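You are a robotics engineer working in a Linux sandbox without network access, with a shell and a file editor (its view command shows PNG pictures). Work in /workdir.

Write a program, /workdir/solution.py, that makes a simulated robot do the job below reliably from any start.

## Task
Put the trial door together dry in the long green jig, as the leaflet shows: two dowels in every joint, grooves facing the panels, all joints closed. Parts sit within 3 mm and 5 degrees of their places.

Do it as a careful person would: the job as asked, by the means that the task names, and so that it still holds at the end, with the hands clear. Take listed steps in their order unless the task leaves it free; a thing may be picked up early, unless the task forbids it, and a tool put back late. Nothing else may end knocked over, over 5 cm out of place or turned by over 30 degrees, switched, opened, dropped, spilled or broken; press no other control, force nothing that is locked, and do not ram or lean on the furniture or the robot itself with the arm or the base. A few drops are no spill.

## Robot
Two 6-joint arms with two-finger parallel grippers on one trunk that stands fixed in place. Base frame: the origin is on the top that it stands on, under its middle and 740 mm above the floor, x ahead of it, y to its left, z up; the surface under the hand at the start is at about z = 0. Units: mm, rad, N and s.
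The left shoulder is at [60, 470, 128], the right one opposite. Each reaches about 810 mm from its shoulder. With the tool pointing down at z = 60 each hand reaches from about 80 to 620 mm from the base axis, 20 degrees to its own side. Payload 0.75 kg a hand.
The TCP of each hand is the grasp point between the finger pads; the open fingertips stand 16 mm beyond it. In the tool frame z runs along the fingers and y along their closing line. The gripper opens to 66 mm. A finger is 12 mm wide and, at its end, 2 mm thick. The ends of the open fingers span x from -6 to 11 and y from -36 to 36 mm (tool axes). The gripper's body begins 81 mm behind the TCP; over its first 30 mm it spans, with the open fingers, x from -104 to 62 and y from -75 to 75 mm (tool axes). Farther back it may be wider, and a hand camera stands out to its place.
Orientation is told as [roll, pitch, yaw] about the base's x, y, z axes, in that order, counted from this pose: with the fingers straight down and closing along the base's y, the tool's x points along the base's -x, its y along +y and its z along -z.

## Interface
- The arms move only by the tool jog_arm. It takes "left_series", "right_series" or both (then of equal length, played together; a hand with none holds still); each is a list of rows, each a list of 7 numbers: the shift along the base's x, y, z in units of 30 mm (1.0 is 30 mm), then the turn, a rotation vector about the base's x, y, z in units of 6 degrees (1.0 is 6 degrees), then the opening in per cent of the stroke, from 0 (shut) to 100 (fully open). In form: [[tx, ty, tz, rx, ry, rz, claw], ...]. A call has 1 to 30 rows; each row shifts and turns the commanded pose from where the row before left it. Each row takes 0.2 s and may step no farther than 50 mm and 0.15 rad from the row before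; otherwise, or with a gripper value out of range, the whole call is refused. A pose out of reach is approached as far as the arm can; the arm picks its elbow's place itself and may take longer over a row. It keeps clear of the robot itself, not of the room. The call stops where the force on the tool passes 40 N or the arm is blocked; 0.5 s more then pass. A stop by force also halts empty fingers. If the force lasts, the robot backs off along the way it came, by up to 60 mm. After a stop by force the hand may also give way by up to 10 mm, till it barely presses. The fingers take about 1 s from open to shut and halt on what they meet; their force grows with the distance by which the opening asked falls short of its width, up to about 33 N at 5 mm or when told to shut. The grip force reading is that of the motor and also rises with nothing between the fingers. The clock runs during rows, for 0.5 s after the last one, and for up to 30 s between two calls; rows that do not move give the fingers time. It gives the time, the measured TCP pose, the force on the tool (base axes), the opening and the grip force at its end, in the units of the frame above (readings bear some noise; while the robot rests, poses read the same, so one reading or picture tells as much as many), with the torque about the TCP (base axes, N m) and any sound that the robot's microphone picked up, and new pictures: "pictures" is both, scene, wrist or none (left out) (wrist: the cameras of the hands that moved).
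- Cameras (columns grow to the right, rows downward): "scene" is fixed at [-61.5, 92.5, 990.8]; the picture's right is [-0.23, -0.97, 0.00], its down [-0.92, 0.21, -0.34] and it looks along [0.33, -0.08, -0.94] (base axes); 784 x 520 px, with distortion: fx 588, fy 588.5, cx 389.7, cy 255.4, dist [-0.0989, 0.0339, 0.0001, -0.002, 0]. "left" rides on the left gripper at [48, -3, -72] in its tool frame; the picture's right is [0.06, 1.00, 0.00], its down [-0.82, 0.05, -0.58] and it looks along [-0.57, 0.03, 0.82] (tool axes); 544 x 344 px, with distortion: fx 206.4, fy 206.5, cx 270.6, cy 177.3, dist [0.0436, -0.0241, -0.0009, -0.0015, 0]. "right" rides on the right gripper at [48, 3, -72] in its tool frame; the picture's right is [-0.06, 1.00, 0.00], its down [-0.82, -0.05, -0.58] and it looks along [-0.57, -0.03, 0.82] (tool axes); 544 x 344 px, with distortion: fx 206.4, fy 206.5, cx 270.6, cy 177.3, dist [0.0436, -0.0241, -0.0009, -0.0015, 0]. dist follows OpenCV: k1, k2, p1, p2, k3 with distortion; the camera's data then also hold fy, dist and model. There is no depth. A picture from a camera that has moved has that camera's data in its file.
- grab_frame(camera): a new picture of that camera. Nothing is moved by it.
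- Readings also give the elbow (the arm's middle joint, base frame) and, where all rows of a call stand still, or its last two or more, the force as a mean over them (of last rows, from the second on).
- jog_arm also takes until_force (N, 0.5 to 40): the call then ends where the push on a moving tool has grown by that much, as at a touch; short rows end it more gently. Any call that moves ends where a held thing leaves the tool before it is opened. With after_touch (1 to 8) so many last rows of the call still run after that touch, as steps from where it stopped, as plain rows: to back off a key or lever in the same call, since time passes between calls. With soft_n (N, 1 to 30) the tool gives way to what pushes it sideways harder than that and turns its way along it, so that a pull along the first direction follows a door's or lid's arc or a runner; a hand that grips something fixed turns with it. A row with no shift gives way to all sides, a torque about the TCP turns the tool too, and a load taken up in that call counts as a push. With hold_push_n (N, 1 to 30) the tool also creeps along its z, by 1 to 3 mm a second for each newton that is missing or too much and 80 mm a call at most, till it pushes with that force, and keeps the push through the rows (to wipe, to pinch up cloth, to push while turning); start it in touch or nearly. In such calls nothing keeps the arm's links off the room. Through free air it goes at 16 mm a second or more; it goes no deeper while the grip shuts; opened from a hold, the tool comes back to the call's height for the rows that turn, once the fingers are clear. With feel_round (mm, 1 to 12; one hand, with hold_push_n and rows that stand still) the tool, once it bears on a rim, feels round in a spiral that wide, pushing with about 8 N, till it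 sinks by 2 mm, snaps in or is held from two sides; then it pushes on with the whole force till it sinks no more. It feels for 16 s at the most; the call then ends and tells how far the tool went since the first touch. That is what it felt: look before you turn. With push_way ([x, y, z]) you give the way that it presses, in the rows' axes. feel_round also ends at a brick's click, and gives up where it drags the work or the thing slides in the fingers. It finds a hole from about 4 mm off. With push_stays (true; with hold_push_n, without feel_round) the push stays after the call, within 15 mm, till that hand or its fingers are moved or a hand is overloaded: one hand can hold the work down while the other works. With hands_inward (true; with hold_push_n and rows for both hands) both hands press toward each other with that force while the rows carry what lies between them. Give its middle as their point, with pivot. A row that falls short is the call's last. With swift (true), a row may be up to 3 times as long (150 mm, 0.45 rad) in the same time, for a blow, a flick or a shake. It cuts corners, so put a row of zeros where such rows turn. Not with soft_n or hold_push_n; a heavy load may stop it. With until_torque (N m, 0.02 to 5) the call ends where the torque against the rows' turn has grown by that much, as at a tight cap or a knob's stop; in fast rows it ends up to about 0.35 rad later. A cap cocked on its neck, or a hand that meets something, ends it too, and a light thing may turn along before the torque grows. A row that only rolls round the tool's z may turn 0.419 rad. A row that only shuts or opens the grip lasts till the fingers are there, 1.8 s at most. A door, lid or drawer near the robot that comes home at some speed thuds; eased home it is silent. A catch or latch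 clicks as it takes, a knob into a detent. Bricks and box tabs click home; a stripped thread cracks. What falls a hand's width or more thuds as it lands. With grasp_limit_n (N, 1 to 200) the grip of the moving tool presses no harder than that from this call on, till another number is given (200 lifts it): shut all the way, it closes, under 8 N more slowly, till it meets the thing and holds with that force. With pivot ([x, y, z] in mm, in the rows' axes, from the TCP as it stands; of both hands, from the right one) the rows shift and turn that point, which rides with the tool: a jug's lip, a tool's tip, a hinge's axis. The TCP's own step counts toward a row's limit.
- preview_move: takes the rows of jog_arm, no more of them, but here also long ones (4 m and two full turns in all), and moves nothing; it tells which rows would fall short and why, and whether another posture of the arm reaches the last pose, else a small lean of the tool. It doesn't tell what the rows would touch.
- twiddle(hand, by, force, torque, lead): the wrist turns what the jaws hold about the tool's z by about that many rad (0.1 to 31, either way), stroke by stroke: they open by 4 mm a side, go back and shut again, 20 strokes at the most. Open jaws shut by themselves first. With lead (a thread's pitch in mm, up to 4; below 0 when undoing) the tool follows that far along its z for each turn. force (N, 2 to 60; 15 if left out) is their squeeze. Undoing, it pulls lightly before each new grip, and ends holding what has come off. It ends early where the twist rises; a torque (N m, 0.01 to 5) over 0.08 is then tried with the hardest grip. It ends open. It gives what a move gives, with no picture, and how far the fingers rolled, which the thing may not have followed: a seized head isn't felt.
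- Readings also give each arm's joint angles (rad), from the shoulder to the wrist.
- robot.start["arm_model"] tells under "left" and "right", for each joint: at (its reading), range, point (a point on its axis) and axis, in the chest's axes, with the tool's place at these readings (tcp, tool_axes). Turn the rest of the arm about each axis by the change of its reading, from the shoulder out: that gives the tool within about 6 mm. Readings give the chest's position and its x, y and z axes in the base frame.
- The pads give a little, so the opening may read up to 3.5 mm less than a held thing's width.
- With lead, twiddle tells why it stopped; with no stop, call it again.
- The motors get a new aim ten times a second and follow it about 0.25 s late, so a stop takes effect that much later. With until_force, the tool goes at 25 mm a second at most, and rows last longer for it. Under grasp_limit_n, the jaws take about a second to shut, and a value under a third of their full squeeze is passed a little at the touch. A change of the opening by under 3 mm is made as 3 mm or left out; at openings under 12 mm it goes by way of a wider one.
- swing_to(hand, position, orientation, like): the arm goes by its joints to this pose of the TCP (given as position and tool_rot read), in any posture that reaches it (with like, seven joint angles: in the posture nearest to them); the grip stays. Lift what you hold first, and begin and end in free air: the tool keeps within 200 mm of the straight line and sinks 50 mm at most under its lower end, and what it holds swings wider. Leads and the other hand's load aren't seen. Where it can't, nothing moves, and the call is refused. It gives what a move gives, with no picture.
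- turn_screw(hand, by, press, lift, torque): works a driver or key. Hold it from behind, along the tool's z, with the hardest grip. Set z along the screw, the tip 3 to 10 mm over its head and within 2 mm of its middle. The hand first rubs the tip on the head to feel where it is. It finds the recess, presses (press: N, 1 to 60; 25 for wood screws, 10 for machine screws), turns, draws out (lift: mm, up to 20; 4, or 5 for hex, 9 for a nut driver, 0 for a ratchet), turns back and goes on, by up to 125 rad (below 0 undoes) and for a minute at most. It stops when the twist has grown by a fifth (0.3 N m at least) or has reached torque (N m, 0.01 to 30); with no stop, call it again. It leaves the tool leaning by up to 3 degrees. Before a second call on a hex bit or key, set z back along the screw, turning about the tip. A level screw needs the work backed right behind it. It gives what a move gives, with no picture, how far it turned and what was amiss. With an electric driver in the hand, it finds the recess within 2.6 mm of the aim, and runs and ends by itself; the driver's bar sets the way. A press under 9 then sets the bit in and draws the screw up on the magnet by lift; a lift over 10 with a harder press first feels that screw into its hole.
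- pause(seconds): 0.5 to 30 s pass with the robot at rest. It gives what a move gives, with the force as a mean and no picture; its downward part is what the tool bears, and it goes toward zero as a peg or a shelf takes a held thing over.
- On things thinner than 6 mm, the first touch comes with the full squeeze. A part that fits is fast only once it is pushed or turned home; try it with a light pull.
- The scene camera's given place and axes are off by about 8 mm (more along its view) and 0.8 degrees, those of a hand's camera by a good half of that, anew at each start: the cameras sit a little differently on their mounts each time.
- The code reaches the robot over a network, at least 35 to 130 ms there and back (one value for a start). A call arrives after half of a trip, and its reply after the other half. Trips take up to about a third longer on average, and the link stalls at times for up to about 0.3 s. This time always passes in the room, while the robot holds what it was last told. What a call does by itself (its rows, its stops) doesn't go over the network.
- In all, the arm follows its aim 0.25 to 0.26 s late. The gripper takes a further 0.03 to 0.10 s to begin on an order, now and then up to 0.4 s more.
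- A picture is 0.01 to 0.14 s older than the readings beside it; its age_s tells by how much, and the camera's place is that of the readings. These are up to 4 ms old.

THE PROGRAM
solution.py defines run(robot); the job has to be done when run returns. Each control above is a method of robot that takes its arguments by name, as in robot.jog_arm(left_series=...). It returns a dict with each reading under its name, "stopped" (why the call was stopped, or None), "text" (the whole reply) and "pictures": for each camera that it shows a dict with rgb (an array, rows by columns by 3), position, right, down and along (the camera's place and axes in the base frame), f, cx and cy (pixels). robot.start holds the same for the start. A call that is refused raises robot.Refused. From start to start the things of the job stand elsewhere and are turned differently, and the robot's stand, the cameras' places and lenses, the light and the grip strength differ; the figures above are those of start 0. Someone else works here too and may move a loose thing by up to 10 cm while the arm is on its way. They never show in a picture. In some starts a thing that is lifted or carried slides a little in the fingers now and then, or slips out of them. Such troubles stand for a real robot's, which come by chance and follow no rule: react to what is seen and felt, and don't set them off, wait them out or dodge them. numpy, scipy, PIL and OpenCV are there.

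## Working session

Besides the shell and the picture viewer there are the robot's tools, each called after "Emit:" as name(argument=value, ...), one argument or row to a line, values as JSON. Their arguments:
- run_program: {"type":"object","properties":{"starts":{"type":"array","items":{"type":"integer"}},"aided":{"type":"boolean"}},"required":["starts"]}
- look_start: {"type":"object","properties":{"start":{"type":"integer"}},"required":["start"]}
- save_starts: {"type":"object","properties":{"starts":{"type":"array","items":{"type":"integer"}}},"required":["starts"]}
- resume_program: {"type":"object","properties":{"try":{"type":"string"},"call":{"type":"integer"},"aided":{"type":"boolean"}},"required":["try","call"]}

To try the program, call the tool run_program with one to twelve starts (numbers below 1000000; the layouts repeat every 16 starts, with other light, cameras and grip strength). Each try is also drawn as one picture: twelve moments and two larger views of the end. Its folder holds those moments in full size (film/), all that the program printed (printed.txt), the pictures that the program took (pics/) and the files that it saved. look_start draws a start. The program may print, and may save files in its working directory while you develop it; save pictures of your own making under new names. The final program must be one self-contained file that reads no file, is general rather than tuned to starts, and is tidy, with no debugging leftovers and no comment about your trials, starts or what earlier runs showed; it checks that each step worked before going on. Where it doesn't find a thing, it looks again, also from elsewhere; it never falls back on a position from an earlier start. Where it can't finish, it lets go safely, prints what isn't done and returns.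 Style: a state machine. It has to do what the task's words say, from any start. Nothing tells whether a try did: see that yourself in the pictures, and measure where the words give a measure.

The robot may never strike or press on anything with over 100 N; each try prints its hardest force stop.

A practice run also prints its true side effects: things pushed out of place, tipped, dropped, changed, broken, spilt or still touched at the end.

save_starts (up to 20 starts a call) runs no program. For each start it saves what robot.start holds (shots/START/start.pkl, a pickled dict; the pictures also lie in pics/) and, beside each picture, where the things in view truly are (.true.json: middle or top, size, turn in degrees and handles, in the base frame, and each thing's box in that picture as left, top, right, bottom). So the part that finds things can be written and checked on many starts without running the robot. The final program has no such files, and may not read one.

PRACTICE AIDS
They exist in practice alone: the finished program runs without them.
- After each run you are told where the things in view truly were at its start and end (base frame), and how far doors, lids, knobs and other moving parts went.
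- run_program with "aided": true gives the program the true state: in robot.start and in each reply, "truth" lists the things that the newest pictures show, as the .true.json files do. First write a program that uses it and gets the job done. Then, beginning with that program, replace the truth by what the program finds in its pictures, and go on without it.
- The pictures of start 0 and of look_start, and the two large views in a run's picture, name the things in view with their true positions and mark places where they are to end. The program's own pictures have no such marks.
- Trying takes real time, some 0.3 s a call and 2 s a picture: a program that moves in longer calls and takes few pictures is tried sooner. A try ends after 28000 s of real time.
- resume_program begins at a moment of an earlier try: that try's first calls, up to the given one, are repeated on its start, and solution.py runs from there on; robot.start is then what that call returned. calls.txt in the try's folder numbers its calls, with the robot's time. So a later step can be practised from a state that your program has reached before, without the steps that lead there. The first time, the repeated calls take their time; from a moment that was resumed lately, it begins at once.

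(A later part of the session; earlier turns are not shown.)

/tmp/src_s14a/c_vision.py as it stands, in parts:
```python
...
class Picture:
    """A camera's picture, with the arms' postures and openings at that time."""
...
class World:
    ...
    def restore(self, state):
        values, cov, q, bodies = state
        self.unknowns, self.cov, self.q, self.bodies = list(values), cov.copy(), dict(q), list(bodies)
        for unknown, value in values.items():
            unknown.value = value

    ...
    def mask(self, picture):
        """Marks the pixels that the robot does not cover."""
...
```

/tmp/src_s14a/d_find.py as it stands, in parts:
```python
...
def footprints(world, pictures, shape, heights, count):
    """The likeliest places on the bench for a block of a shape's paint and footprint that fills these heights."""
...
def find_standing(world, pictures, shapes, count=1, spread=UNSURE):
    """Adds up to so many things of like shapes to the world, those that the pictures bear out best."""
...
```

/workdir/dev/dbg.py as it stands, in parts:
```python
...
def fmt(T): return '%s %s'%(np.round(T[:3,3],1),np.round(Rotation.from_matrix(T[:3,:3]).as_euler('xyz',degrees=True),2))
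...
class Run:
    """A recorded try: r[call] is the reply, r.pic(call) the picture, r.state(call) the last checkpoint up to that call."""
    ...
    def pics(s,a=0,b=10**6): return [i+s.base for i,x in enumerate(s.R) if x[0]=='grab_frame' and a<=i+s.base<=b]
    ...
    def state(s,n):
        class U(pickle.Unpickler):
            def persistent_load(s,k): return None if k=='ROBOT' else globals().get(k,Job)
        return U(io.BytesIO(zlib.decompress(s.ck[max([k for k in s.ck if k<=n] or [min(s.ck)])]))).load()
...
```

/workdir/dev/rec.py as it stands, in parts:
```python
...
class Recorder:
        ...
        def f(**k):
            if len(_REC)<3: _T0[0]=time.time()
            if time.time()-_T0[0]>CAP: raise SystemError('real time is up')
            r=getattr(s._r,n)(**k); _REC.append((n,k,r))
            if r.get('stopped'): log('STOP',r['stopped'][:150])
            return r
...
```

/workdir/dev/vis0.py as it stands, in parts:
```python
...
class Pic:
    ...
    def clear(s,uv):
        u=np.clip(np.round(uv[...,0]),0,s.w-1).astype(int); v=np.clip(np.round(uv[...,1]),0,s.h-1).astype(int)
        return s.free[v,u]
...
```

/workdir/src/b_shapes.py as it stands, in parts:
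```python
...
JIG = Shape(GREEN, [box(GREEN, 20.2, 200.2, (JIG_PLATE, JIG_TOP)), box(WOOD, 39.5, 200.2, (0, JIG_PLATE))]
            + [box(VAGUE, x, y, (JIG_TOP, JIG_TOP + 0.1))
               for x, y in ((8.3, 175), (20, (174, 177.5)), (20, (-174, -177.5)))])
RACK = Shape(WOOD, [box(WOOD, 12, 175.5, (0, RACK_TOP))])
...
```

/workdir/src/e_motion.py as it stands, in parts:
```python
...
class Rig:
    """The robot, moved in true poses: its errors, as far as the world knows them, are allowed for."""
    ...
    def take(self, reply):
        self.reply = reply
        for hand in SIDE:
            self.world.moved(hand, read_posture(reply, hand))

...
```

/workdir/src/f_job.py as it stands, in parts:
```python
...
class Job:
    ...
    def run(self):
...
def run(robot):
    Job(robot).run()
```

```bash
cd /workdir && cat src/c_vision.py
```

```text
# ------------------------------------------------------------------------------------ vision

ALL_ROUND = unit(np.mgrid[-1:2, -1:2, -1:2].reshape(3, -1).T)


def tone(rgb):
    """Brightness and two colour contrasts, as logarithms: light and colour cast only shift them."""
    mix = np.float32([[0.2, 1.5, 0], [0.2, -1.5, 1.5], [0.2, 0, -1.5]])
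    return np.log(np.asarray(rgb, np.float32) + 12) @ mix


def sample(image, spots):
    """The image's values at a two-dimensional array of pixel places."""
    return cv2.remap(image, spots.astype(np.float32), None, cv2.INTER_LINEAR, borderMode=cv2.BORDER_REPLICATE)


def rise(change, steps):
    """The part of changes in tone that goes the expected way; where none is expected, any way counts."""
    return np.where(steps.any(-1), (change * steps).sum(-1), norm(change, axis=-1))


class Picture:
    """A camera's picture, with the arms' postures and openings at that time."""

    def __init__(self, camera, data, reply):
        self.rgb, self.hand = np.ascontiguousarray(data["rgb"]), camera if camera in SIDE else None
        self.q = {hand: read_posture(reply, hand) for hand in SIDE}
        self.opening = {hand: reply[hand + "_grip_width"] for hand in SIDE}
        self.focal = np.array([data["f"], data.get("fy", data["f"])])
        self.centre = np.array([data["cx"], data["cy"]])
        self.dist = np.array(data.get("dist", np.zeros(5)), float)
        axes = np.array([data["right"], data["down"], data["along"]]).T
        self.told = pose(data["position"], Rotation.from_matrix(axes).as_matrix())
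        self.sharp = cv2.GaussianBlur(self.rgb.astype(np.float32), (0, 0), 0.6)
        self.tones = {blur: tone(cv2.GaussianBlur(self.sharp, (0, 0), blur)) for blur in (1, 2)}
        self.free = None

    def cover(self, image, hulls):
        """Fills in the outlines of convex sets of points that are given in the camera's axes."""
        for hull in hulls:
            points = hull[hull[:, 2] > 10]
            if len(points):
                cv2.fillConvexPoly(image, cv2.convexHull(np.int32(np.round(self.pixels(points)))), 1)
        return image

    def shows(self, spots):
        u, v = np.moveaxis(np.round(spots).astype(int), -1, 0)
        return self.free[np.clip(v, 0, self.free.shape[0] - 1), np.clip(u, 0, self.free.shape[1] - 1)]

    def pixels(self, points):
        """Where points that are given in the camera's axes appear."""
        x, y = np.moveaxis(points[..., :2] / np.maximum(points[..., 2:], 1e-3), -1, 0)
        k1, k2, p1, p2, k3 = self.dist
        r2 = np.minimum(x * x + y * y, 2.9)
        scale = 1 + r2 * (k1 + r2 * (k2 + r2 * k3)) + 2 * np.clip(p1 * y + p2 * x, -0.05, 0.05)
        return np.stack([x * scale + p2 * r2, y * scale + p1 * r2], -1) * self.focal + self.centre

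    def rays(self, spots):
        matrix = np.diag([*self.focal, 1.0])
        matrix[:2, 2] = self.centre
        flat = cv2.undistortPointsIter(spots.reshape(-1, 1, 2), matrix, self.dist, None, None, (3, 25, 1e-3))
        return np.c_[flat[:, 0], np.ones(len(flat))]

    def contrast(self, spots, normals, steps, blur):
        """How well edges at these places (one row for each guess) show the expected steps in tone."""
        reach = normals * (blur + 0.5)
        change = sample(self.tones[blur], spots + reach) - sample(self.tones[blur], spots - reach)
        return np.where(self.shows(spots), np.tanh(rise(change, steps) / 0.25), 0.15).mean(-1)

    def find_edges(self, spots, normals, steps, reach):
        """For each spot: how far along its normal the expected edge lies, and whether there is one."""
        offsets = np.arange(-np.ceil(reach) - 1.5, np.ceil(reach) + 1.6, 0.5)
        line = spots[:, None] + normals[:, None] * offsets[:, None]
        along = normals[:, None, ::-1] * (1, -1)
        profile = sum(sample(self.sharp, line + along * k) for k in (-0.8, 0, 0.8)) / 3
        tones = tone(profile)
        step = rise(tones[:, 5:-1] - tones[:, 1:-5], steps[:, None])
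        slope = norm(profile[:, 3:-1] - profile[:, 1:-3], axis=2)
        before, here, after = slope[:, :-2], slope[:, 1:-1], slope[:, 2:]
        peak = (here >= before) & (here > after) & (here > 5) & (step > 0.04)
        score = peak * np.minimum(step, 0.25) * np.exp(-0.5 * (offsets[3:-3] / reach) ** 2)
        best = np.arange(len(spots)), score.argmax(1)
        fine = (before - after)[best] / np.minimum((before - 2 * here + after)[best], -1e-6)
        return offsets[3:-3][best[1]] + 0.25 * np.clip(fine, -1, 1), score[best] > 0


class Unknown:
    """Six numbers of the filter's state: a pose, corrected in its own axes, or six joint errors."""

    def __init__(self, value, first):
        self.value, self.rows = value, slice(first, first + 6)

    def corrected(self, change):
        d = change[self.rows]
        return self.value + d if self.value.ndim == 1 else self.value @ pose(d[:3], rot(d[3:]))


class Body:
    """A thing of the job.  Its place is given in the axes of its bearer: a hand, a body or None for the bench."""

    def __init__(self, shape, place, bearer):
        self.shape, self.place, self.bearer = shape, place, bearer
        self.veiled = 0.0  # a holder may hide it up to this height


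class World:
    """What is known of the things, of the arms' errors and of the cameras' mounts."""

    OFFSET = np.array([1.2, 1.2, 1.2, 3, 3, 3]) * DEG
    DRIFT = np.array([0.06, 0.06, 0.06, 0.1, 0.1, 0.1]) * DEG
    JITTER = np.array([0.035, 0.035, 0.04, 0.06, 0.06, 0.06]) * DEG

    def __init__(self, scene, mounts, postures):
        self.unknowns, self.cov, self.bodies = [], np.zeros((0, 0)), []
        self.random = np.random.default_rng(0)
        self.q = dict(postures)
        self.scene = self.unknown(scene, np.zeros(6))
        self.mount = {h: self.unknown(mounts[h], [4, 4, 6] + [0.3 * DEG] * 3) for h in SIDE}
        self.errors = {h: [self.unknown(np.zeros(6), spread) for spread in (self.OFFSET, self.DRIFT, self.JITTER)]
                       for h in SIDE}

    def unknown(self, value, spread):
        self.unknowns.append(Unknown(value, len(self.cov)))
        self.cov = np.pad(self.cov, (0, 6))
        self.cov[-6:, -6:] = np.diag(np.square(spread))
        return self.unknowns[-1]

    def add(self, shape, place, spread, bearer=None):
        self.bodies.append(Body(shape, self.unknown(place, spread), bearer))
        return self.bodies[-1]

    def state(self):
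        return {u: u.value for u in self.unknowns}, self.cov.copy(), dict(self.q), list(self.bodies)

    def restore(self, state):
        values, cov, q, bodies = state
        self.unknowns, self.cov, self.q, self.bodies = list(values), cov.copy(), dict(q), list(bodies)
        for unknown, value in values.items():
            unknown.value = value

    def best_of(self, fit, options):
        """Tries a fit with each option, keeps the outcome of the one that scores best and tells that score."""
        before, outcomes = self.state(), []
        for option in options:
            outcomes.append((fit(option), self.state()))
            self.restore(before)
        score, state = max(outcomes, key=lambda outcome: outcome[0])
        self.restore(state)
        return score

    def fade(self, unknown, keep, added):
        self.cov[unknown.rows] *= np.reshape(keep, (-1, 1))
        self.cov[:, unknown.rows] *= keep
        self.cov[unknown.rows, unknown.rows] += added

    def moved(self, hand, q):
        """Takes a new posture of an arm; its small errors change with the way it has gone."""
        if np.array_equal(q, self.q[hand]):
            return
        _, drift, jitter = self.errors[hand]
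        change = np.abs(q - self.q[hand])
        for error, spread, keep in ((drift, self.DRIFT, np.exp(-norm(change) / 0.5 - change / 0.05)),
                                    (jitter, self.JITTER, np.exp(-change / 0.001))):
            error.value = error.value * keep
            self.fade(error, keep, np.diag(spread**2 * (1 - keep**2)))
        self.q[hand] = q

    def loosen(self, body, spread, about=(0, 0, 0), keep=1.0):
        """Allows that a body has shifted and turned, in its own axes, about a point of it."""
        A = adjoint(pose(about))
        self.fade(body.place, keep, A @ np.diag(np.square(spread)) @ A.T)

    def put(self, body, bearer, place, spread, about=(0, 0, 0)):
        """Hands a body over to a new bearer, in whose axes the place is given."""
        body.bearer, body.place.value, body.veiled = bearer, place, 0.0
        self.loosen(body, spread, about, keep=0.0)

    def turn_about(self, body):
        """Gives a body the axes of its twin that is turned half round."""
        body.place.value = body.place.value @ HALF_TURN
        self.fade(body.place, np.array([-1.0, -1, 1, -1, -1, 1]), 0.0)

    def joint_error(self, hand):
        return sum(error.value for error in self.errors[hand])

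    def tool(self, hand):
        return forward(hand, self.q[hand] + self.joint_error(hand))[0]

    def place(self, body):
        """The pose of a body or of any other bearer in the base frame."""
        if isinstance(body, Body):
            return self.place(body.bearer) @ body.place.value
        return self.tool(body) if body else np.eye(4)

    def chain(self, bearer, unknown):
        """A pose in the base frame, and its twist for a change of each number of the state."""
        T, A = np.eye(4), np.zeros((6, len(self.cov)))
        if isinstance(bearer, Body):
            T, A = self.chain(bearer.bearer, bearer.place)
        elif bearer:
            T, axes = forward(bearer, self.q[bearer] + self.joint_error(bearer))
            for error in self.errors[bearer]:
                A[:, error.rows] = axes
        T = T @ unknown.value
        A[:, unknown.rows] = adjoint(T)
        return T, A

    def camera(self, picture):
        for hand in SIDE:
            self.moved(hand, picture.q[hand])
        return self.chain(picture.hand, self.mount.get(picture.hand, self.scene))

    def mask(self, picture):
        """Marks the pixels that the robot does not cover."""
        robot, view = np.zeros(picture.rgb.shape[:2], np.uint8), inv(self.camera(picture)[0])
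        for hand, opening in picture.opening.items():
            if hand != picture.hand:
                balls = arm_balls(hand, self.q[hand] + self.joint_error(hand), opening)[:, None]
                picture.cover(robot, apply(view, balls[..., :3]) + balls[..., 3:] * ALL_ROUND)
                continue
            for sign in (1, -1):
                line = picture.pixels(apply(inv(self.mount[hand].value), finger_outline(sign, opening)))
                base, low = line[0] - (0, 6), line[-1] + 3 * (line[-1] - line[-2])
                outline = [base + (sign * 600, 0), base, *line, low, low + (sign * 600, 0)]
                cv2.fillPoly(robot, [np.int32(np.round(outline))], 1)
        robot[[0, -1]] = robot[:, [0, -1]] = 1
        picture.free = cv2.dilate(robot, cv2.getStructuringElement(cv2.MORPH_ELLIPSE, (7, 7))) == 0
        return picture

    def view(self, picture, body):
        """A body's pose in the camera's axes, and its twist in its own axes for each number of the state."""
        (camera, by_camera), (place, by_place) = self.camera(picture), self.chain(body.bearer, body.place)
        return inv(camera) @ place, adjoint(inv(place)) @ (by_place - by_camera)

    def cast(self, eye, rays):
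        """Depth, paint and unsigned normal of what the rays hit."""
        depth = np.where(rays[:, 2] < -1e-3, (eye[2] + 5) / np.maximum(-rays[:, 2], 1e-3), 1e6)
        x, y, _ = (eye + rays * depth[:, None]).T
        paint = np.where((x > 0) & (x < 490) & (np.abs(y) < 480), BENCH, BACKDROP)
        normal = np.tile(Z, (len(rays), 1))
        for body in self.bodies:
            T = self.place(body)
            far, colour, face = body.shape.cast(apply(inv(T), eye), rays @ T[:3, :3])
            hit = far < depth
            depth[hit], paint[hit] = far[hit], colour[hit]
            normal[hit] = 0.3 if body.shape is DOWEL else np.abs(T[:3, face[hit]].T)
        return depth, paint, normal

    def outline(self, picture, body):
        """The points on a body's edges that should show well, with their normals and steps in tone.

        The step is zero where it cannot be foreseen: at a dowel, before the backdrop, between two upright faces.
        """
        camera, view = self.camera(picture)[0], self.view(picture, body)[0]
        points, ways = body.shape.edges(inv(view)[:3, 3])
        seen = apply(view, points)
        spots = picture.pixels(seen)
        along = picture.pixels(apply(view, points + 0.2 * ways)) - spots
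        normals = unit(along)[:, ::-1] * (1, -1)
        rows = np.flatnonzero((seen[:, 2] > 20) & (norm(seen[:, :2], axis=1) < 1.5 * seen[:, 2])
                              & picture.shows(spots))
        rows = rows[self.cast(camera[:3, 3], seen[rows] @ camera[:3, :3].T)[0] > 1 - 0.3 / seen[rows, 2]]
        cells = np.c_[np.round(spots[rows] / (1.5 if body.shape is DOWEL else 2.5)), np.round(ways[rows])]
        rows = rows[np.unique(cells, axis=0, return_index=True)[1]]
        if not len(rows):
            return points[rows], normals[rows], np.zeros((0, 3))
        beside = spots[rows] + normals[rows] * np.array([-2.2, -0.3, 0.3, 2.2])[:, None, None]
        _, paint, facing = self.cast(camera[:3, 3], picture.rays(beside) @ camera[:3, :3].T)
        looks = np.c_[tone(COLOURS[paint] * (0.55 + 0.45 * facing[:, 2:])), 0.15 * facing[:, :2]]
        paint, changes = paint.reshape(4, -1), np.diff(looks.reshape(4, -1, 5), axis=0)
        before, size, after = norm(changes, axis=2)
        good = (size > 0.12) & (np.maximum(before, after) < 0.6 * size) & (paint != VAGUE).all(0)
        good &= apply(camera, seen[rows])[:, 2] > body.veiled + 3
        steps = changes[1, :, :3]
        foreseen = (norm(steps, axis=1) > 0.12) & ~np.isin(paint[1:3], (BACKDROP, BEECH)).any(0)
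        foreseen &= (paint[1:3] != SAGE).all(0) | (paint[1:3] == BENCH).any(0)
        return points[rows[good]], normals[rows[good]], (unit(steps) * foreseen[:, None])[good]

    @staticmethod
    def flow(picture, view, points):
        """Where a body's points appear, and how that changes with a twist of the body."""
        spots = picture.pixels(apply(view, points))
        moved = np.stack([points + 0.01 * e for e in np.eye(3)] + [points + np.cross(1e-4 * e, points)
                                                                   for e in np.eye(3)])
        change = (picture.pixels(apply(view, moved)) - spots) / np.repeat([0.01, 1e-4], 3)[:, None, None]
        return spots, np.moveaxis(change, 0, -1)

    def search(self, picture, spots, flow, normals, steps, cov):
        """The twist, among those that the filter allows, that lays the outline best on the picture."""
        rows = self.random.permutation(len(spots))[:400]
        spots, flow, normals, steps = spots[rows], flow[rows], normals[rows], steps[rows]
        root = np.linalg.cholesky(cov + 1e-14 * np.eye(6))
        flow = np.float32(flow @ root).reshape(-1, 6).T
        guesses = self.random.normal(size=(2500, 6)) * self.random.uniform(0.2, 1.5, (2500, 1))
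        for blur in (2, 2, 2, 1, 1, 1):
            moved = np.float32(spots) + (np.float32(guesses) @ flow).reshape(len(guesses), -1, 2)
            score = picture.contrast(moved, np.float32(normals), steps, blur) - 0.004 * (guesses**2).sum(1)
            best = guesses[np.argsort(-score)[:20]]
            scatter = self.random.normal(size=(300, 20)) @ (best - best.mean(0)) / 8
            guesses = np.vstack([best, best[self.random.integers(0, 6, 300)] + scatter])
        return root @ best[0]

    def observe(self, picture, body, need=0.5):
        """Fits a body to a picture.  Tells the share of its outline that was found, and the outline's size.

        The filter takes the fit only if that share is as large as needed.
        """
        view, A = self.view(picture, body)
        start = [Unknown(u.value, u.rows.start) for u in self.unknowns]
        gain, shift = self.cov @ A.T, np.zeros(6)
        cov = A @ gain
        points, normals, steps = self.outline(picture, body)
        if len(points) < 8:
            return 0.0, 0
        slack = adjoint(pose(points.mean(0))) * np.repeat([0.1, 0.001], 3)
        cov += slack @ slack.T
        spots, flow = self.flow(picture, view, points)
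        doubt = np.sqrt(np.percentile(np.einsum("nik,kl,nil->n", flow, cov, flow), 80))

        def settle(twist):
            change = gain @ np.linalg.solve(cov, twist)
            for unknown, was in zip(self.unknowns, start):
                unknown.value = was.corrected(change)

        if doubt > 1.3:
            shift = self.search(picture, spots, flow, normals, steps, cov)
        for reach in (3, 2, 1.5):
            if doubt > 1.3 and reach != 2:
                settle(shift)
                points, normals, steps = self.outline(picture, body)
                if len(points) < 8:
                    settle(0 * shift)
                    return 0.0, 0
            spots, flow = self.flow(picture, view @ pose(shift[:3], rot(shift[3:])), points)
            offset, found = picture.find_edges(spots, normals, steps, reach)
            J = np.einsum("ni,nik->nk", normals, flow)
            target = offset + J @ shift
            for _ in range(6):
                weight = found / (1 + ((target - J @ shift) / (0.3 * reach)) ** 2) / 0.8**2
                information = J.T @ (J * weight[:, None])
                shift = np.linalg.solve(information + inv(cov), J.T @ (weight * target))
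        share = np.mean(found & (np.abs(target - J @ shift) < 0.8))
        settle(shift * (share >= need))
        if share >= need:
            self.cov -= gain @ np.linalg.solve(np.eye(6) + information @ cov, information) @ gain.T
            self.cov = (self.cov + self.cov.T) / 2
        return share, len(points)

    def see_fingers(self, picture):
        """Finds how a camera sits on its hand from the outline of the open fingers."""
        mount, share = self.mount[picture.hand], np.linspace(0.15, 0.85, 12)[:, None]
        points, ways, signs = [], [], []
        for sign in (1, -1):
            back, ridge, front, rear, low = finger_outline(sign, picture.opening[picture.hand])
            for a, b in (((back + ridge) / 2, ridge), (front, rear), (rear, (rear + low) / 2)):
                points.append(a + share * (b - a))
                ways.append(np.tile(sign * unit(b - a), (len(share), 1)))
        points, ways = np.vstack(points), np.vstack(ways)
        view, A = inv(mount.value), -adjoint(mount.value)
        gain = self.cov[:, mount.rows] @ A.T
        cov = A @ gain[mount.rows] + np.diag(np.repeat([0.1, 0.002], 3) ** 2)
        spots, flow = self.flow(picture, view, points)
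        normals = unit(picture.pixels(apply(view, points + ways)) - spots)[:, ::-1] * (-1, 1)
        steps = np.tile(np.float32([1, 0, 0]), (len(points), 1))
        picture.free = np.ones(picture.rgb.shape[:2], bool)
        shift = self.search(picture, spots, flow, normals, steps, cov)
        for reach in (3, 2, 1.5):
            spots, flow = self.flow(picture, view @ pose(shift[:3], rot(shift[3:])), points)
            offset, found = picture.find_edges(spots, normals, steps, reach)
            J = np.einsum("ni,nik->nk", normals, flow)
            target = offset + J @ shift
            for _ in range(6):
                weight = found / (1 + ((target - J @ shift) / (0.3 * reach)) ** 2) / 0.8**2
                information = J.T @ (J * weight[:, None])
                shift = np.linalg.solve(information + inv(cov), J.T @ (weight * target))
        share = np.mean(found & (np.abs(target - J @ shift) < 0.8))
        if share >= 0.6:
            change = gain @ np.linalg.solve(cov, shift)
            for unknown in self.unknowns:
                unknown.value = unknown.corrected(change)
            self.cov -= gain @ np.linalg.solve(np.eye(6) + information @ cov, information) @ gain.T
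        return share
```

```bash
cd /workdir && cat > dev/t_jig.py <<'EOF'
"""t_jig.py run... : first scene picture: jig and rack fits"""
exec(open('/workdir/dev/dbg.py').read())
F=[]
def log(*a):
    if a[0].strip()=='fit': F.append(a)
for name in sys.argv[1:]:
    r=Run(name); n=r.pics()[0]
    class R: start=r[0]
    rig=Rig(R); rig.take(r[n]); w=rig.world; p=w.mask(Picture('scene',r[n]['pictures']['scene'],r[n])); out=''
    g=footprints(w,[p],JIG,np.linspace(14.4,33,3),2)[0]
    for d in (5,30):
        s=w.state(); F.clear(); find_standing(w,[p],[JIG],1,(10,d,3,0.003,0.003,0.05)); out+=' | %d: '%d+' '.join('%s %d'%(f[2].split(']')[0],f[3]) for f in F[:1])
        F.clear(); find_standing(w,[p],[RACK],1,(10,30,3,0.003,0.003,0.05)); out+=' R '+' '.join('%s %d'%(f[2].split(']')[0],f[3]) for f in F[:1]); w.restore(s)
    print(name,fmt(g),out,flush=True)
EOF
python3 dev/t_jig.py 041_start45 041_start33 041_start34 041_start35 041_start36 041_start37 041_start38 041_start40 041_start44| sed 's/  */ /g'
```

```text
041_start45 [321. 7. 0.] [0. 0. 0.86] | 5: R [217.7 13.6 0.1 76 | 30: [317.1 96.9 6. 68 R [217.7 13.6 0.1 76
041_start33 [330. 52. 0.] [ 0. 0. 179.44] | 5: [323.4 48. 8.8 90 R [225.2 52.3 1.1 74 | 30: [326.1 151.2 5. 68 R [225.2 52.3 1.1 74
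041_start34 [315. -17. 0.] [0. 0. 0.] | 5: [313.3 -16.1 -4.6 92 R [213.4 -16.9 -1.6 75 | 30: [313.2 -16. -4.2 91 R [213.4 -17. -1.6 75
041_start35 [348. -2. 0.] [0. 0. 0.] | 5: [346.5 2.3 -0.4 88 R [247.2 16.6 0. 73 | 30: [346.5 2.4 -0.3 88 R [247.2 16.2 -0. 72
041_start36 [330. -23. 0.] [ 0. 0. 179.44] | 5: [329.9 -21.7 -3.6 87 R [230. -20.8 -0.7 75 | 30: [329.8 -21.6 -3. 87 R [230. -20.8 -0.7 75
041_start37 [327. 52. 0.] [ 0. 0. 179.44] | 5: [326.2 53.1 0.7 90 R [226.4 54.1 -0.3 80 | 30: [326.2 53.1 0.6 91 R [226.5 54. -0.3 80
041_start38 [324. 46. 0.] [ 0. 0. 179.44] | 5: [324.9 46.6 -5. 86 R [225. 48.4 -1.3 75 | 30: [324.8 46.7 -4.7 86 R [224.8 48.5 -0.7 75
041_start40 [318. 31. 0.] [ 0. 0. 179.44] | 5: [317.3 30.5 -3.3 89 R [217.4 30.7 -1.3 76 | 30: [317.3 30.5 -3.2 89 R [217.4 30.8 -1.4 75
041_start44 [336. 76. 0.] [ 0. 0. 179.44] | 5: [331.1 74.3 8.2 90 R [231.9 66.1 -0. 77 | 30: [330.8 73.9 9. 90 R [231.9 66.1 -0. 77
```

```bash
cd /workdir && ls && wc -l src/*.py && cat src/a_core.py src/b_shapes.py
```

```text
dev
pics
runs
shots
solution.py
src
start0
   163 src/a_core.py
   162 src/b_shapes.py
   384 src/c_vision.py
   122 src/d_find.py
   295 src/e_motion.py
   835 src/f_job.py
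  1961 total
"""Dry assembly of the trial door: two rails, three uprights, two panels and twelve dowels.

The shapes of the parts are known; their places are found in pictures.  One Kalman filter holds
the poses of all things together with the errors of the arms' joints and of the cameras' mounts,
and every picture refines it by the edges that it shows.  A state machine works down the leaflet.
Units are mm and rad.  Poses are 4 x 4 matrices in the base frame.
"""
from collections import Counter
from itertools import product, takewhile

import cv2
import numpy as np
from numpy.linalg import inv, norm
from scipy.spatial.distance import cdist
from scipy.spatial.transform import Rotation

# ---------------------------------------------------------------------------------- geometry

X, Y, Z = np.eye(3)
DEG = np.pi / 180


def rot(vector):
    return cv2.Rodrigues(np.asarray(vector, float))[0]


def rotvec(matrix):
    return Rotation.from_matrix(matrix[:3, :3]).as_rotvec()


def pose(position=(0, 0, 0), rotation=np.eye(3)):
    T = np.eye(4)
    T[:3, :3], T[:3, 3] = rotation, position
    return T


def turn(vector, about=(0, 0, 0)):
    return pose(about - rot(vector) @ about, rot(vector))


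def apply(T, points):
    return points @ T[:3, :3].T + T[:3, 3]


def adjoint(T):
    """Takes a small shift and turn from T's own axes into those that T is given in."""
    A = np.kron(np.eye(2), T[:3, :3])
    A[:3, 3:] = np.cross(T[:3, 3], T[:3, :3].T).T
    return A


def difference(goal, now):
    """The shift and the turn, in base axes, that lead from one pose to another."""
    return np.r_[goal[:3, 3] - now[:3, 3], rotvec(goal[:3, :3] @ now[:3, :3].T)]


def span(a, b):
    """How far apart two poses are, a turn being counted by the way that the wrist goes."""
    cosine = ((a[:3, :3] * b[:3, :3]).sum() - 1) / 2
    return max(norm(a[:3, 3] - b[:3, 3]), 220 * np.arccos(np.clip(cosine, -1, 1)))


def shifted(T, d):
    """The pose that has this difference from another."""
    return pose(T[:3, 3] + d[:3], rot(d[3:]) @ T[:3, :3])


def straight(start, goal, step):
    """Poses along the straight way to a goal, at most a step apart."""
    count = int(span(goal, start) / step) + 1
    return [shifted(start, difference(goal, start) * (k + 1) / count) for k in range(count)]


def unit(v):
    return v / (norm(v, axis=-1, keepdims=True) + 1e-12)


def box_distance(points, half):
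    """How far points lie outside a box round the origin; below zero inside it."""
    outside = np.abs(points) - half
    return norm(np.maximum(outside, 0), axis=-1) + np.minimum(outside.max(-1), 0)


def raised(T, height):
    return pose(height * Z) @ T


HALF_TURN = turn(Z * np.pi)

# -------------------------------------------------------------------------------- kinematics

SIDE = {"left": 1, "right": -1}
OTHER = {"left": "right", "right": "left"}
TOOL_DOWN = np.diag([-1.0, 1.0, -1.0])
UPPER_ARM, FOREARM, HAND = np.array([60.0, 0, 300]), 300.0, 199.7


def shoulder(hand):
    return np.array([60.0, 470 * SIDE[hand], 128])


def forward(hand, q):
    """The tool's pose, and for each of the six joints the twist of its axis (as columns)."""
    roll = -SIDE[hand] * Z
    links = (0 * Z, UPPER_ARM, FOREARM * Z, 0 * Z, 0 * Z, HAND * Z)
    point, R, points, axes = shoulder(hand), np.eye(3), [], []
    for axis, angle, link in zip((roll, Y, Y, roll, Y, roll), q, links):
        points.append(point)
        axes.append(R @ axis)
        R = R @ rot(axis * angle)
        point = point + R @ link
    return pose(point, R), np.c_[np.cross(points, axes), axes].T


def effects(hand, q, point):
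    """The shift of a point that rides with the tool, and the turn, that each joint gives (as columns)."""
    tool, axes = forward(hand, q)
    return adjoint(pose(-apply(tool, point))) @ axes


def inverse(hand, T):
    """Joint angles for a tool pose, elbow up; the arm is stretched toward what it cannot reach."""
    sign, upper = -SIDE[hand], norm(UPPER_ARM)
    wrist = T[:3, 3] - HAND * T[:3, 2] - shoulder(hand)
    bend = np.arccos(np.clip((wrist @ wrist - upper**2 - FOREARM**2) / (2 * upper * FOREARM), -1, 1))
    waist = np.arctan2(wrist[1], wrist[0])
    lean = np.arctan2(norm(wrist[:2]), wrist[2])
    lean -= np.arctan2(FOREARM * np.sin(bend), upper + FOREARM * np.cos(bend))
    crank = np.arctan2(UPPER_ARM[0], UPPER_ARM[2])
    R = (rot(Z * waist) @ rot(Y * (lean + bend))).T @ T[:3, :3]
    return np.array([sign * waist, lean - crank, bend + crank, sign * np.arctan2(R[1, 2], R[0, 2]),
                     np.arccos(np.clip(R[2, 2], -1, 1)), sign * np.arctan2(R[2, 1], -R[2, 0])])


def elbow(hand, q):
    return shoulder(hand) + rot(-SIDE[hand] * Z * q[0]) @ rot(Y * q[1]) @ UPPER_ARM


def comfortable(hand, q, spare=0.0):
    """Whether a posture has so many degrees of travel to spare, and its elbow keeps off the wall on the left."""
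    low, high = np.array([(26, -120, 15, -165), (150, 120, 121, 165)])
    within = (q[2:] / DEG > low + spare) & (q[2:] / DEG < high - spare)
    return within.all() and elbow(hand, q)[1] < 502


def read_pose(reply, hand):
    tilt = Rotation.from_euler("xyz", reply[hand + "_tool_rot"]).as_matrix()
    return pose(reply[hand + "_position"], tilt @ TOOL_DOWN)


def read_posture(reply, hand):
    """The joint readings, refined by the finer reading of the tool's pose."""
    q = np.delete(reply[hand + "_joint angles"], 2)
    weight = np.repeat([1 / 150, 2.0], 3)
    J, off = effects(hand, q, 0 * Z) * weight[:, None], difference(read_pose(reply, hand), forward(hand, q)[0])
    return q + np.linalg.solve(J.T @ J + np.eye(6), J.T @ (weight * off))


def pointing(heading, tilt=0.0):
    """The tool's axes when its camera looks toward a heading and the fingers are tilted that way too."""
    return rot(Z * heading * DEG) @ rot(-Y * tilt * DEG) @ TOOL_DOWN


# ------------------------------------------------------------------------------------ shapes
# A shape's origin is the middle of its underside: x is through the door, y along it and z up.

THICK, WIDE, GROOVE_DEEP = 12.0, 42.0, 5.0
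RAIL_LONG, RAIL_HIGH, UPRIGHT_LONG = 346.0, 42.0, 180.0
PANEL_THICK, PANEL_WIDE, PANEL_HIGH = 5.0, 118.0, 189.0
DOWEL_THICK, DOWEL_LONG = 6.0, 35.0
JOINTS, HOLES = (152.0, 0.0, -152.0), (10.0, -10.0)
RAIL_BORE, UPRIGHT_BORE = 15.0, 21.0
JIG_PLATE, JIG_FLOOR, JIG_TOP = 9.0, 12.0, 36.0
HOLDER_FLOOR, HOLDER_TOP = 5.0, 36.0
RACK_TOP, RACK_FLOOR, RACK_PITCH = 20.0, 8.0, 28.0

BENCH, WOOD, GREEN, WHITE, GREY, SAGE, HOLE, BEECH, VAGUE, BACKDROP = range(10)
COLOURS = np.array([(165, 125, 95), (195, 142, 80), (110, 150, 115), (240, 232, 222), (160, 152, 145),
                    (145, 170, 130), (40, 30, 20), (230, 190, 140), (0, 0, 0), (165, 125, 95)], float)


def box(paint, x, y, z):
    """Each extent is a pair of limits, or one number for a half width about zero."""
    return np.array([np.sort(e) if np.ndim(e) else (-e, e) for e in (x, y, z)], float).T, paint


def hole(y, z):
    return y, z - 0.05, z + 0.05, DOWEL_THICK / 2, HOLE


class Shape:
    """Boxes and upright cylinders (y, bottom, top, radius, paint), with points along their edges."""

    def __init__(self, paint, boxes=(), pegs=()):
        self.paint, self.boxes, self.pegs = paint, list(boxes), list(pegs)
        limits = [b for b, _ in boxes] + [box(0, r, (y - r, y + r), (a, b))[0] for y, a, b, r, _ in pegs]
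        self.limits = np.array([np.min(limits, (0, 1)), np.max(limits, (0, 1))])
        self.size = self.limits[1] - self.limits[0]
        self.footprint = np.ptp([b for b, p in boxes if p == paint] or limits, (0, 1))[:2]
        self.corners = np.stack(np.meshgrid(*self.limits.T), -1).reshape(-1, 3)
        points, ways = [], []
        for (low, high), _ in boxes:
            for axis in range(3):
                count = int((high - low)[axis] / 1.5)
                for u, v in ((0, 0), (0, 1), (1, 0), (1, 1)):
                    share = np.c_[(np.arange(count) + 0.5) / max(count, 1), np.full((count, 2), (u, v))]
                    points.append(low + np.roll(share, axis, 1) * (high - low))
                    ways.append(np.tile(np.eye(3)[axis], (count, 1)))
        ring = np.array([rot(Z * a) @ X for a in np.arange(24) * 15 * DEG])
        for y, _, top, radius, colour in pegs:
            if colour == HOLE:
                points.append(ring * radius + (0, y, top))
                ways.append(np.cross(Z, ring))
        self.points = np.vstack(points + [np.zeros((0, 3))])
        self.ways = np.vstack(ways + [np.zeros((0, 3))])

    def distance(self, points):
        return box_distance(points - self.limits.mean(0), self.size / 2)

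    def edges(self, eye):
        """Points on the edges and their directions; a dowel's outline depends on the eye's place."""
        points, ways = [self.points], [self.ways]
        for y, bottom, top, radius, colour in self.pegs:
            if colour == HOLE:
                continue
            toward = (eye - y * Y) * (1, 1, 0)
            half = np.arccos(min(radius / norm(toward), 1))
            heights = np.arange(bottom + 1, top - 0.5, 0.7)[:, None]
            for angle in (half, -half):
                points.append(y * Y + rot(Z * angle) @ unit(toward) * radius * 1.001 + heights * Z)
                ways.append(np.tile(Z, (len(heights), 1)))
            ring = np.array([rot(Z * a) @ unit(toward) for a in np.linspace(-1.2, 1.2, 9)])
            for level, sign in ((top, -1), (top, 1), (bottom, 1)):
                points.append(sign * ring * radius + (0, y, level))
                ways.append(np.cross(Z, ring))
        return np.vstack(points), np.vstack(ways)

    def cast(self, eye, rays):
        """For each ray: how far along it the shape is hit, the paint there and the face's axis."""
        slope = 1 / np.where(np.abs(rays) < 1e-9, 1e-9, rays)
        depth, paint, face = np.full(len(rays), np.inf), np.zeros(len(rays), int), np.zeros(len(rays), int)

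        def slabs(limits, rows):
            a, b = (limits[0] - eye) * slope[rows], (limits[1] - eye) * slope[rows]
            return np.minimum(a, b), np.maximum(a, b)

        def enter(near, far, colour):
            first = near.max(1)
            hit = (first < far.min(1)) & (first > 0) & (first < depth[rows])
            depth[rows[hit]], paint[rows[hit]], face[rows[hit]] = first[hit], colour, near.argmax(1)[hit]

        near, far = slabs(self.limits, slice(None))
        rows = np.flatnonzero(np.maximum(near.max(1), 0) < far.min(1))
        if len(rows):
            for limits, colour in self.boxes:
                enter(*slabs(limits, rows), colour)
            for y, bottom, top, radius, colour in self.pegs:
                near, far = slabs(np.array([bottom * Z, top * Z]), rows)
                flat, off = rays[rows, :2], eye[:2] - (0, y)
                a, b = (flat**2).sum(1) + 1e-12, flat @ off
                root = np.sqrt(np.maximum(b * b - a * (off @ off - radius**2), 0))
                near[:, :2], far[:, :2] = ((-b - root) / a)[:, None], ((-b + root) / a)[:, None]
                enter(near, far, colour)
        return depth, paint, face


def rail_shape(groove_up):
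    half, floor = RAIL_LONG / 2, RAIL_HIGH - GROOVE_DEEP
    cheeks = [box(WHITE, (3 * s, 6 * s), half, (0, RAIL_HIGH)) for s in (1, -1)]
    if not groove_up:
        return Shape(WHITE, cheeks + [box(WHITE, 3, half, (GROOVE_DEEP, RAIL_HIGH))])
    return Shape(WHITE, cheeks + [box(GREY, 3, half, (0, floor))],
                 [hole(y + dy, floor) for y in JOINTS for dy in HOLES])


def upright_shape(grooves):
    """A muntin has two grooves; a stile has one, on its +y side."""
    half = WIDE / 2
    core = (-half + GROOVE_DEEP * (grooves == 2), half - GROOVE_DEEP)
    cheeks = [box(WHITE, (3 * s, 6 * s), half, (0, UPRIGHT_LONG)) for s in (1, -1)]
    return Shape(WHITE, cheeks + [box(WHITE, 3, core, (0, UPRIGHT_LONG))],
                 [hole(y, UPRIGHT_LONG) for y in HOLES])


JIG = Shape(GREEN, [box(GREEN, 20.2, 200.2, (JIG_PLATE, JIG_TOP)), box(WOOD, 39.5, 200.2, (0, JIG_PLATE))]
            + [box(VAGUE, x, y, (JIG_TOP, JIG_TOP + 0.1))
               for x, y in ((8.3, 175), (20, (174, 177.5)), (20, (-174, -177.5)))])
RACK = Shape(WOOD, [box(WOOD, 12, 175.5, (0, RACK_TOP))])
FULL_RACK = Shape(WOOD, RACK.boxes, [(RACK_PITCH * (i - 5.5), RACK_TOP, RACK_FLOOR + DOWEL_LONG - 0.7, DOWEL_THICK / 2,
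                                      BEECH) for i in range(12)])
LOWER_RAIL, UPPER_RAIL = rail_shape(True), rail_shape(False)
STILE, MUNTIN = UPRIGHTS = upright_shape(1), upright_shape(2)
ANY_UPRIGHT = Shape(WHITE, [box(WHITE, THICK / 2, WIDE / 2, (0, UPRIGHT_LONG))], STILE.pegs)
PANEL = Shape(SAGE, [box(SAGE, PANEL_THICK / 2, PANEL_WIDE / 2, (0, PANEL_HIGH))])
DOWEL = Shape(BEECH, pegs=[(0, 0.7, DOWEL_LONG - 0.7, DOWEL_THICK / 2, BEECH)])

# The outline of the finger on the +y side as its camera sees it, from the pad's plane, in tool axes.
FINGER = np.array([(15.5, 14.6, -20), (8.2, 0.7, 16), (8.2, 0, 16), (-2, 0, 16), (-13.2, 3.1, -20)])
FINGERTIP, PALM = np.array([(3.0, 0, 16), (10, 0, -75)])
PALM_RIBS = np.array([(16, 0, -72.5), (-10.5, 0, -72.5)])  # the palm is open between them


def finger_outline(sign, opening):
    return (FINGER + Y * opening / 2) * (1, sign, 1)


# Rows of balls (centre and radius) that cover a finger and the rest of the hand, in tool axes.
FINGER_BALLS = np.vstack([np.linspace(*row) for row in (
    ((1, 1.5, 13.5, 3), (-12, 13, -45, 11), 10), ((5, 1.5, 13.5, 3), (14, 13, -45, 11), 10),
    ((1, 9, -25, 8), (1, 14, -70, 13), 4), ((-12, 14, -65, 13), (14, 14, -65, 13), 2))])
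HAND_BALLS = np.vstack([np.linspace(*row) for row in (
    ((-10, -65, -92, 13), (-10, 65, -92, 13), 9), ((10, -65, -92, 13), (10, 65, -92, 13), 9),
    ((53, 0, -81, 15), (25, 0, -100, 12), 3), ((-30, 0, -125, 34), (-80, 0, -128, 34), 3),
    ((0, 0, -125, 38), (0, 0, -HAND, 38), 4))])


def arm_balls(hand, q, opening):
    """Balls in the base frame that cover an arm."""
    tool, middle = forward(hand, q)[0], elbow(hand, q)
    finger = FINGER_BALLS + (0, opening / 2, 0, 0)
    balls = np.vstack([finger, finger * (1, -1, 1, 1), HAND_BALLS])
    balls[:, :3] = apply(tool, balls[:, :3])
    return np.vstack([balls, np.linspace(balls[-1], (*middle, 42), 9),
                      np.linspace((*middle, 50), (*shoulder(hand), 60), 6)])
```

```bash
cd /workdir && cat src/d_find.py
```

```text
# ---------------------------------------------------------------------------- finding things

CELL = 3.0
BENCH_GRID = np.stack(np.meshgrid(np.arange(30, 660, CELL), np.arange(-500, 500, CELL), 0, indexing="ij"), -1)[:, :, 0]
UNSURE = (4, 4, 3, 0.01, 0.015, 0.04)


def paint_map(world, picture, paint):
    """How much each pixel has the colour of a paint, judged against the colour of the bench."""
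    spots = picture.pixels(apply(inv(world.camera(picture)[0]), BENCH_GRID[:150:5, ::5]))
    shown = picture.shows(spots)
    if shown.sum() < 20:
        return None
    colour = (picture.tones[1] - np.median(sample(picture.tones[1], spots)[shown], 0))[..., 1:]
    wanted = (tone(COLOURS[paint]) - tone(COLOURS[BENCH]))[1:]
    strength = np.clip(colour @ wanted / (wanted @ wanted) * 2.5 - 0.4, 0, 1)
    return np.float32(strength * np.clip((unit(colour) @ unit(wanted) - 0.86) / 0.08, 0, 1))


def footprints(world, pictures, shape, heights, count):
    """The likeliest places on the bench for a block of a shape's paint and footprint that fills these heights."""
    size, (total, views) = shape.footprint, np.zeros((2,) + BENCH_GRID.shape[:2], np.float32)
    for picture in pictures:
        view, painted = inv(world.camera(picture)[0]), paint_map(world, picture, shape.paint)
        if painted is None:
            continue
        known = picture.cover(0 * painted, [apply(view @ world.place(b), b.shape.corners) for b in world.bodies])
        for height in heights:
            spots = picture.pixels(apply(view, BENCH_GRID + height * Z))
            shown = picture.shows(spots) * (1 - sample(known, spots))
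            total += shown * np.log(0.1 + sample(painted, spots))
            views += shown
    filled = np.exp((total + 0.3 * np.log(0.3)) / (views + 0.3))
    reach = int((norm(size) / 2 + 18) / CELL)
    around = np.moveaxis(np.mgrid[-reach:reach + 1, -reach:reach + 1], 0, -1) * CELL
    best, angles = np.zeros((2,) + filled.shape)
    for angle in np.arange(0, np.pi, 2 * CELL / max(size)):
        outside = (np.abs(around @ rot(Z * angle)[:2, :2]) - np.divide(size, 2)).max(-1)
        inner, ring = np.clip(0.5 - outside / CELL, 0, 1), (outside > 3) & (outside < 15)
        score = cv2.filter2D(filled, -1, np.float32(inner / inner.sum() - 1.2 * ring / ring.sum()))
        angles[score > best] = angle
        best = np.maximum(best, score)
    places = []
    while len(places) < count and best.max() > 0.02:
        cell = np.unravel_index(best.argmax(), best.shape)
        places.append(pose(BENCH_GRID[cell], rot(Z * angles[cell])))
        best[(np.abs(apply(inv(places[-1]), BENCH_GRID)[..., :2]) < np.divide(size, 2) + 15).all(-1)] = 0
    return places


def find_standing(world, pictures, shapes, count=1, spread=UNSURE):
    """Adds up to so many things of like shapes to the world, those that the pictures bear out best."""
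    _, long, high = shapes[0].size
    foot, veiled = (0, 0) if shapes[0] in (JIG, RACK) else (HOLDER_FLOOR, min(HOLDER_TOP, 0.53 * high))

    def fit(shape, place, doubt):
        body = world.add(shape, place, doubt)
        body.veiled = veiled
        sizes = [len(world.outline(picture, body)[0]) * world.random.uniform(0.3, 1) for picture in pictures]
        agreement(world, [pictures[k] for k in np.argsort(sizes)[::-1]], body)
        return body

    heights = np.linspace(max(veiled, 0.4 * high), foot + high - 3, 3)
    guesses = footprints(world, pictures, shapes[0], heights, count + 5)
    before, fits, found = world.state(), [], []
    for guess, shape, twist in product(guesses, shapes, (0, 8, -8)):
        body = fit(shape, guess @ pose(foot * Z, rot(Z * twist / long)), spread)
        place = world.place(body)
        if abs(place[2, 3] - foot) < 9 and place[2, 2] > np.cos(4 * DEG):
            fits.append((agreement(world, pictures, body, need=np.inf), shape, place))
        world.restore(before)
    for score, shape, place in sorted(fits, key=lambda fit: -fit[0]):
        vacant = all(b.shape.distance(apply(inv(world.place(b)) @ place, high / 2 * Z)) > 8 for b in world.bodies)
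        if vacant and score > 0.45: log('   fit', shape.size, fmt(place), int(score * 100))
        if vacant and score > (0.62 if long == RAIL_LONG else 0.5) and len(found) < count:
            found.append(fit(shape, place, np.multiply(spread, 0.25)))
    return found


def agreement(world, pictures, body, need=0.5, floor=20):
    """The share of a body's outline that the pictures show, marked down if little of it is in view."""
    shares, counts = np.array([world.observe(picture, body, need) for picture in pictures]).T
    return shares @ counts / (counts.sum() + floor)


def calibrate(world, pictures, bodies):
    """Fits fixed things to the pictures of one camera, in several orders because a first fit may mislead."""
    def fit(first):
        for picture, body in product(pictures[first:] + pictures[:first], bodies):
            world.observe(picture, body)
        return np.mean([agreement(world, pictures, body, need=np.inf) for body in bodies])

    return world.best_of(fit, range(5))


def track(world, pictures, body, spread, about=(0, 0, 0), steady=False):
    """Fits a body that has likely moved by a spread about a point of it; unless it is steady, maybe much farther."""
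    def fit(scale):
        world.loosen(body, np.multiply(spread, abs(scale)), about)
        share = agreement(world, pictures[::np.sign(scale)], body, floor=1)
        return share - caution * np.log(abs(scale)), share, scale

    caution = 0.08 if body.shape is DOWEL else 0.03  # a dowel is easily taken for the next one
    _, share, scale = world.best_of(fit, (1,) if steady else (1, 5, -5, 25, -25))
    if scale != 1: log('    wider', body.shape.size[1], scale, round(share, 2))
    return share


def shade(world, pictures, body, points, beside):
    """How bright points of a body are against those to either side of them, in the view where they are darkest."""
    ratios = [1.0]
    for picture, slip in product(pictures, (-0.3, 0, 0.3)):
        camera = world.camera(picture)[0]
        seen = apply(world.view(picture, body)[0], np.array(points) + np.outer(slip + np.array([0, 1, -1]), beside)[:, None])
        spots = picture.pixels(seen)
        clear = world.cast(camera[:3, 3], seen[0] @ camera[:3, :3].T)[0] > 1 - 8 / seen[0, :, 2]
        clear &= picture.shows(spots).all(0) & (norm(spots[1] - spots[2], axis=1) > 4)
        if clear.sum() >= 2:
            light = sample(picture.sharp, spots)[:, clear].mean((1, 2)) + 5
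            ratios.append(light[0] / light[1:].min())
    return min(ratios)
```

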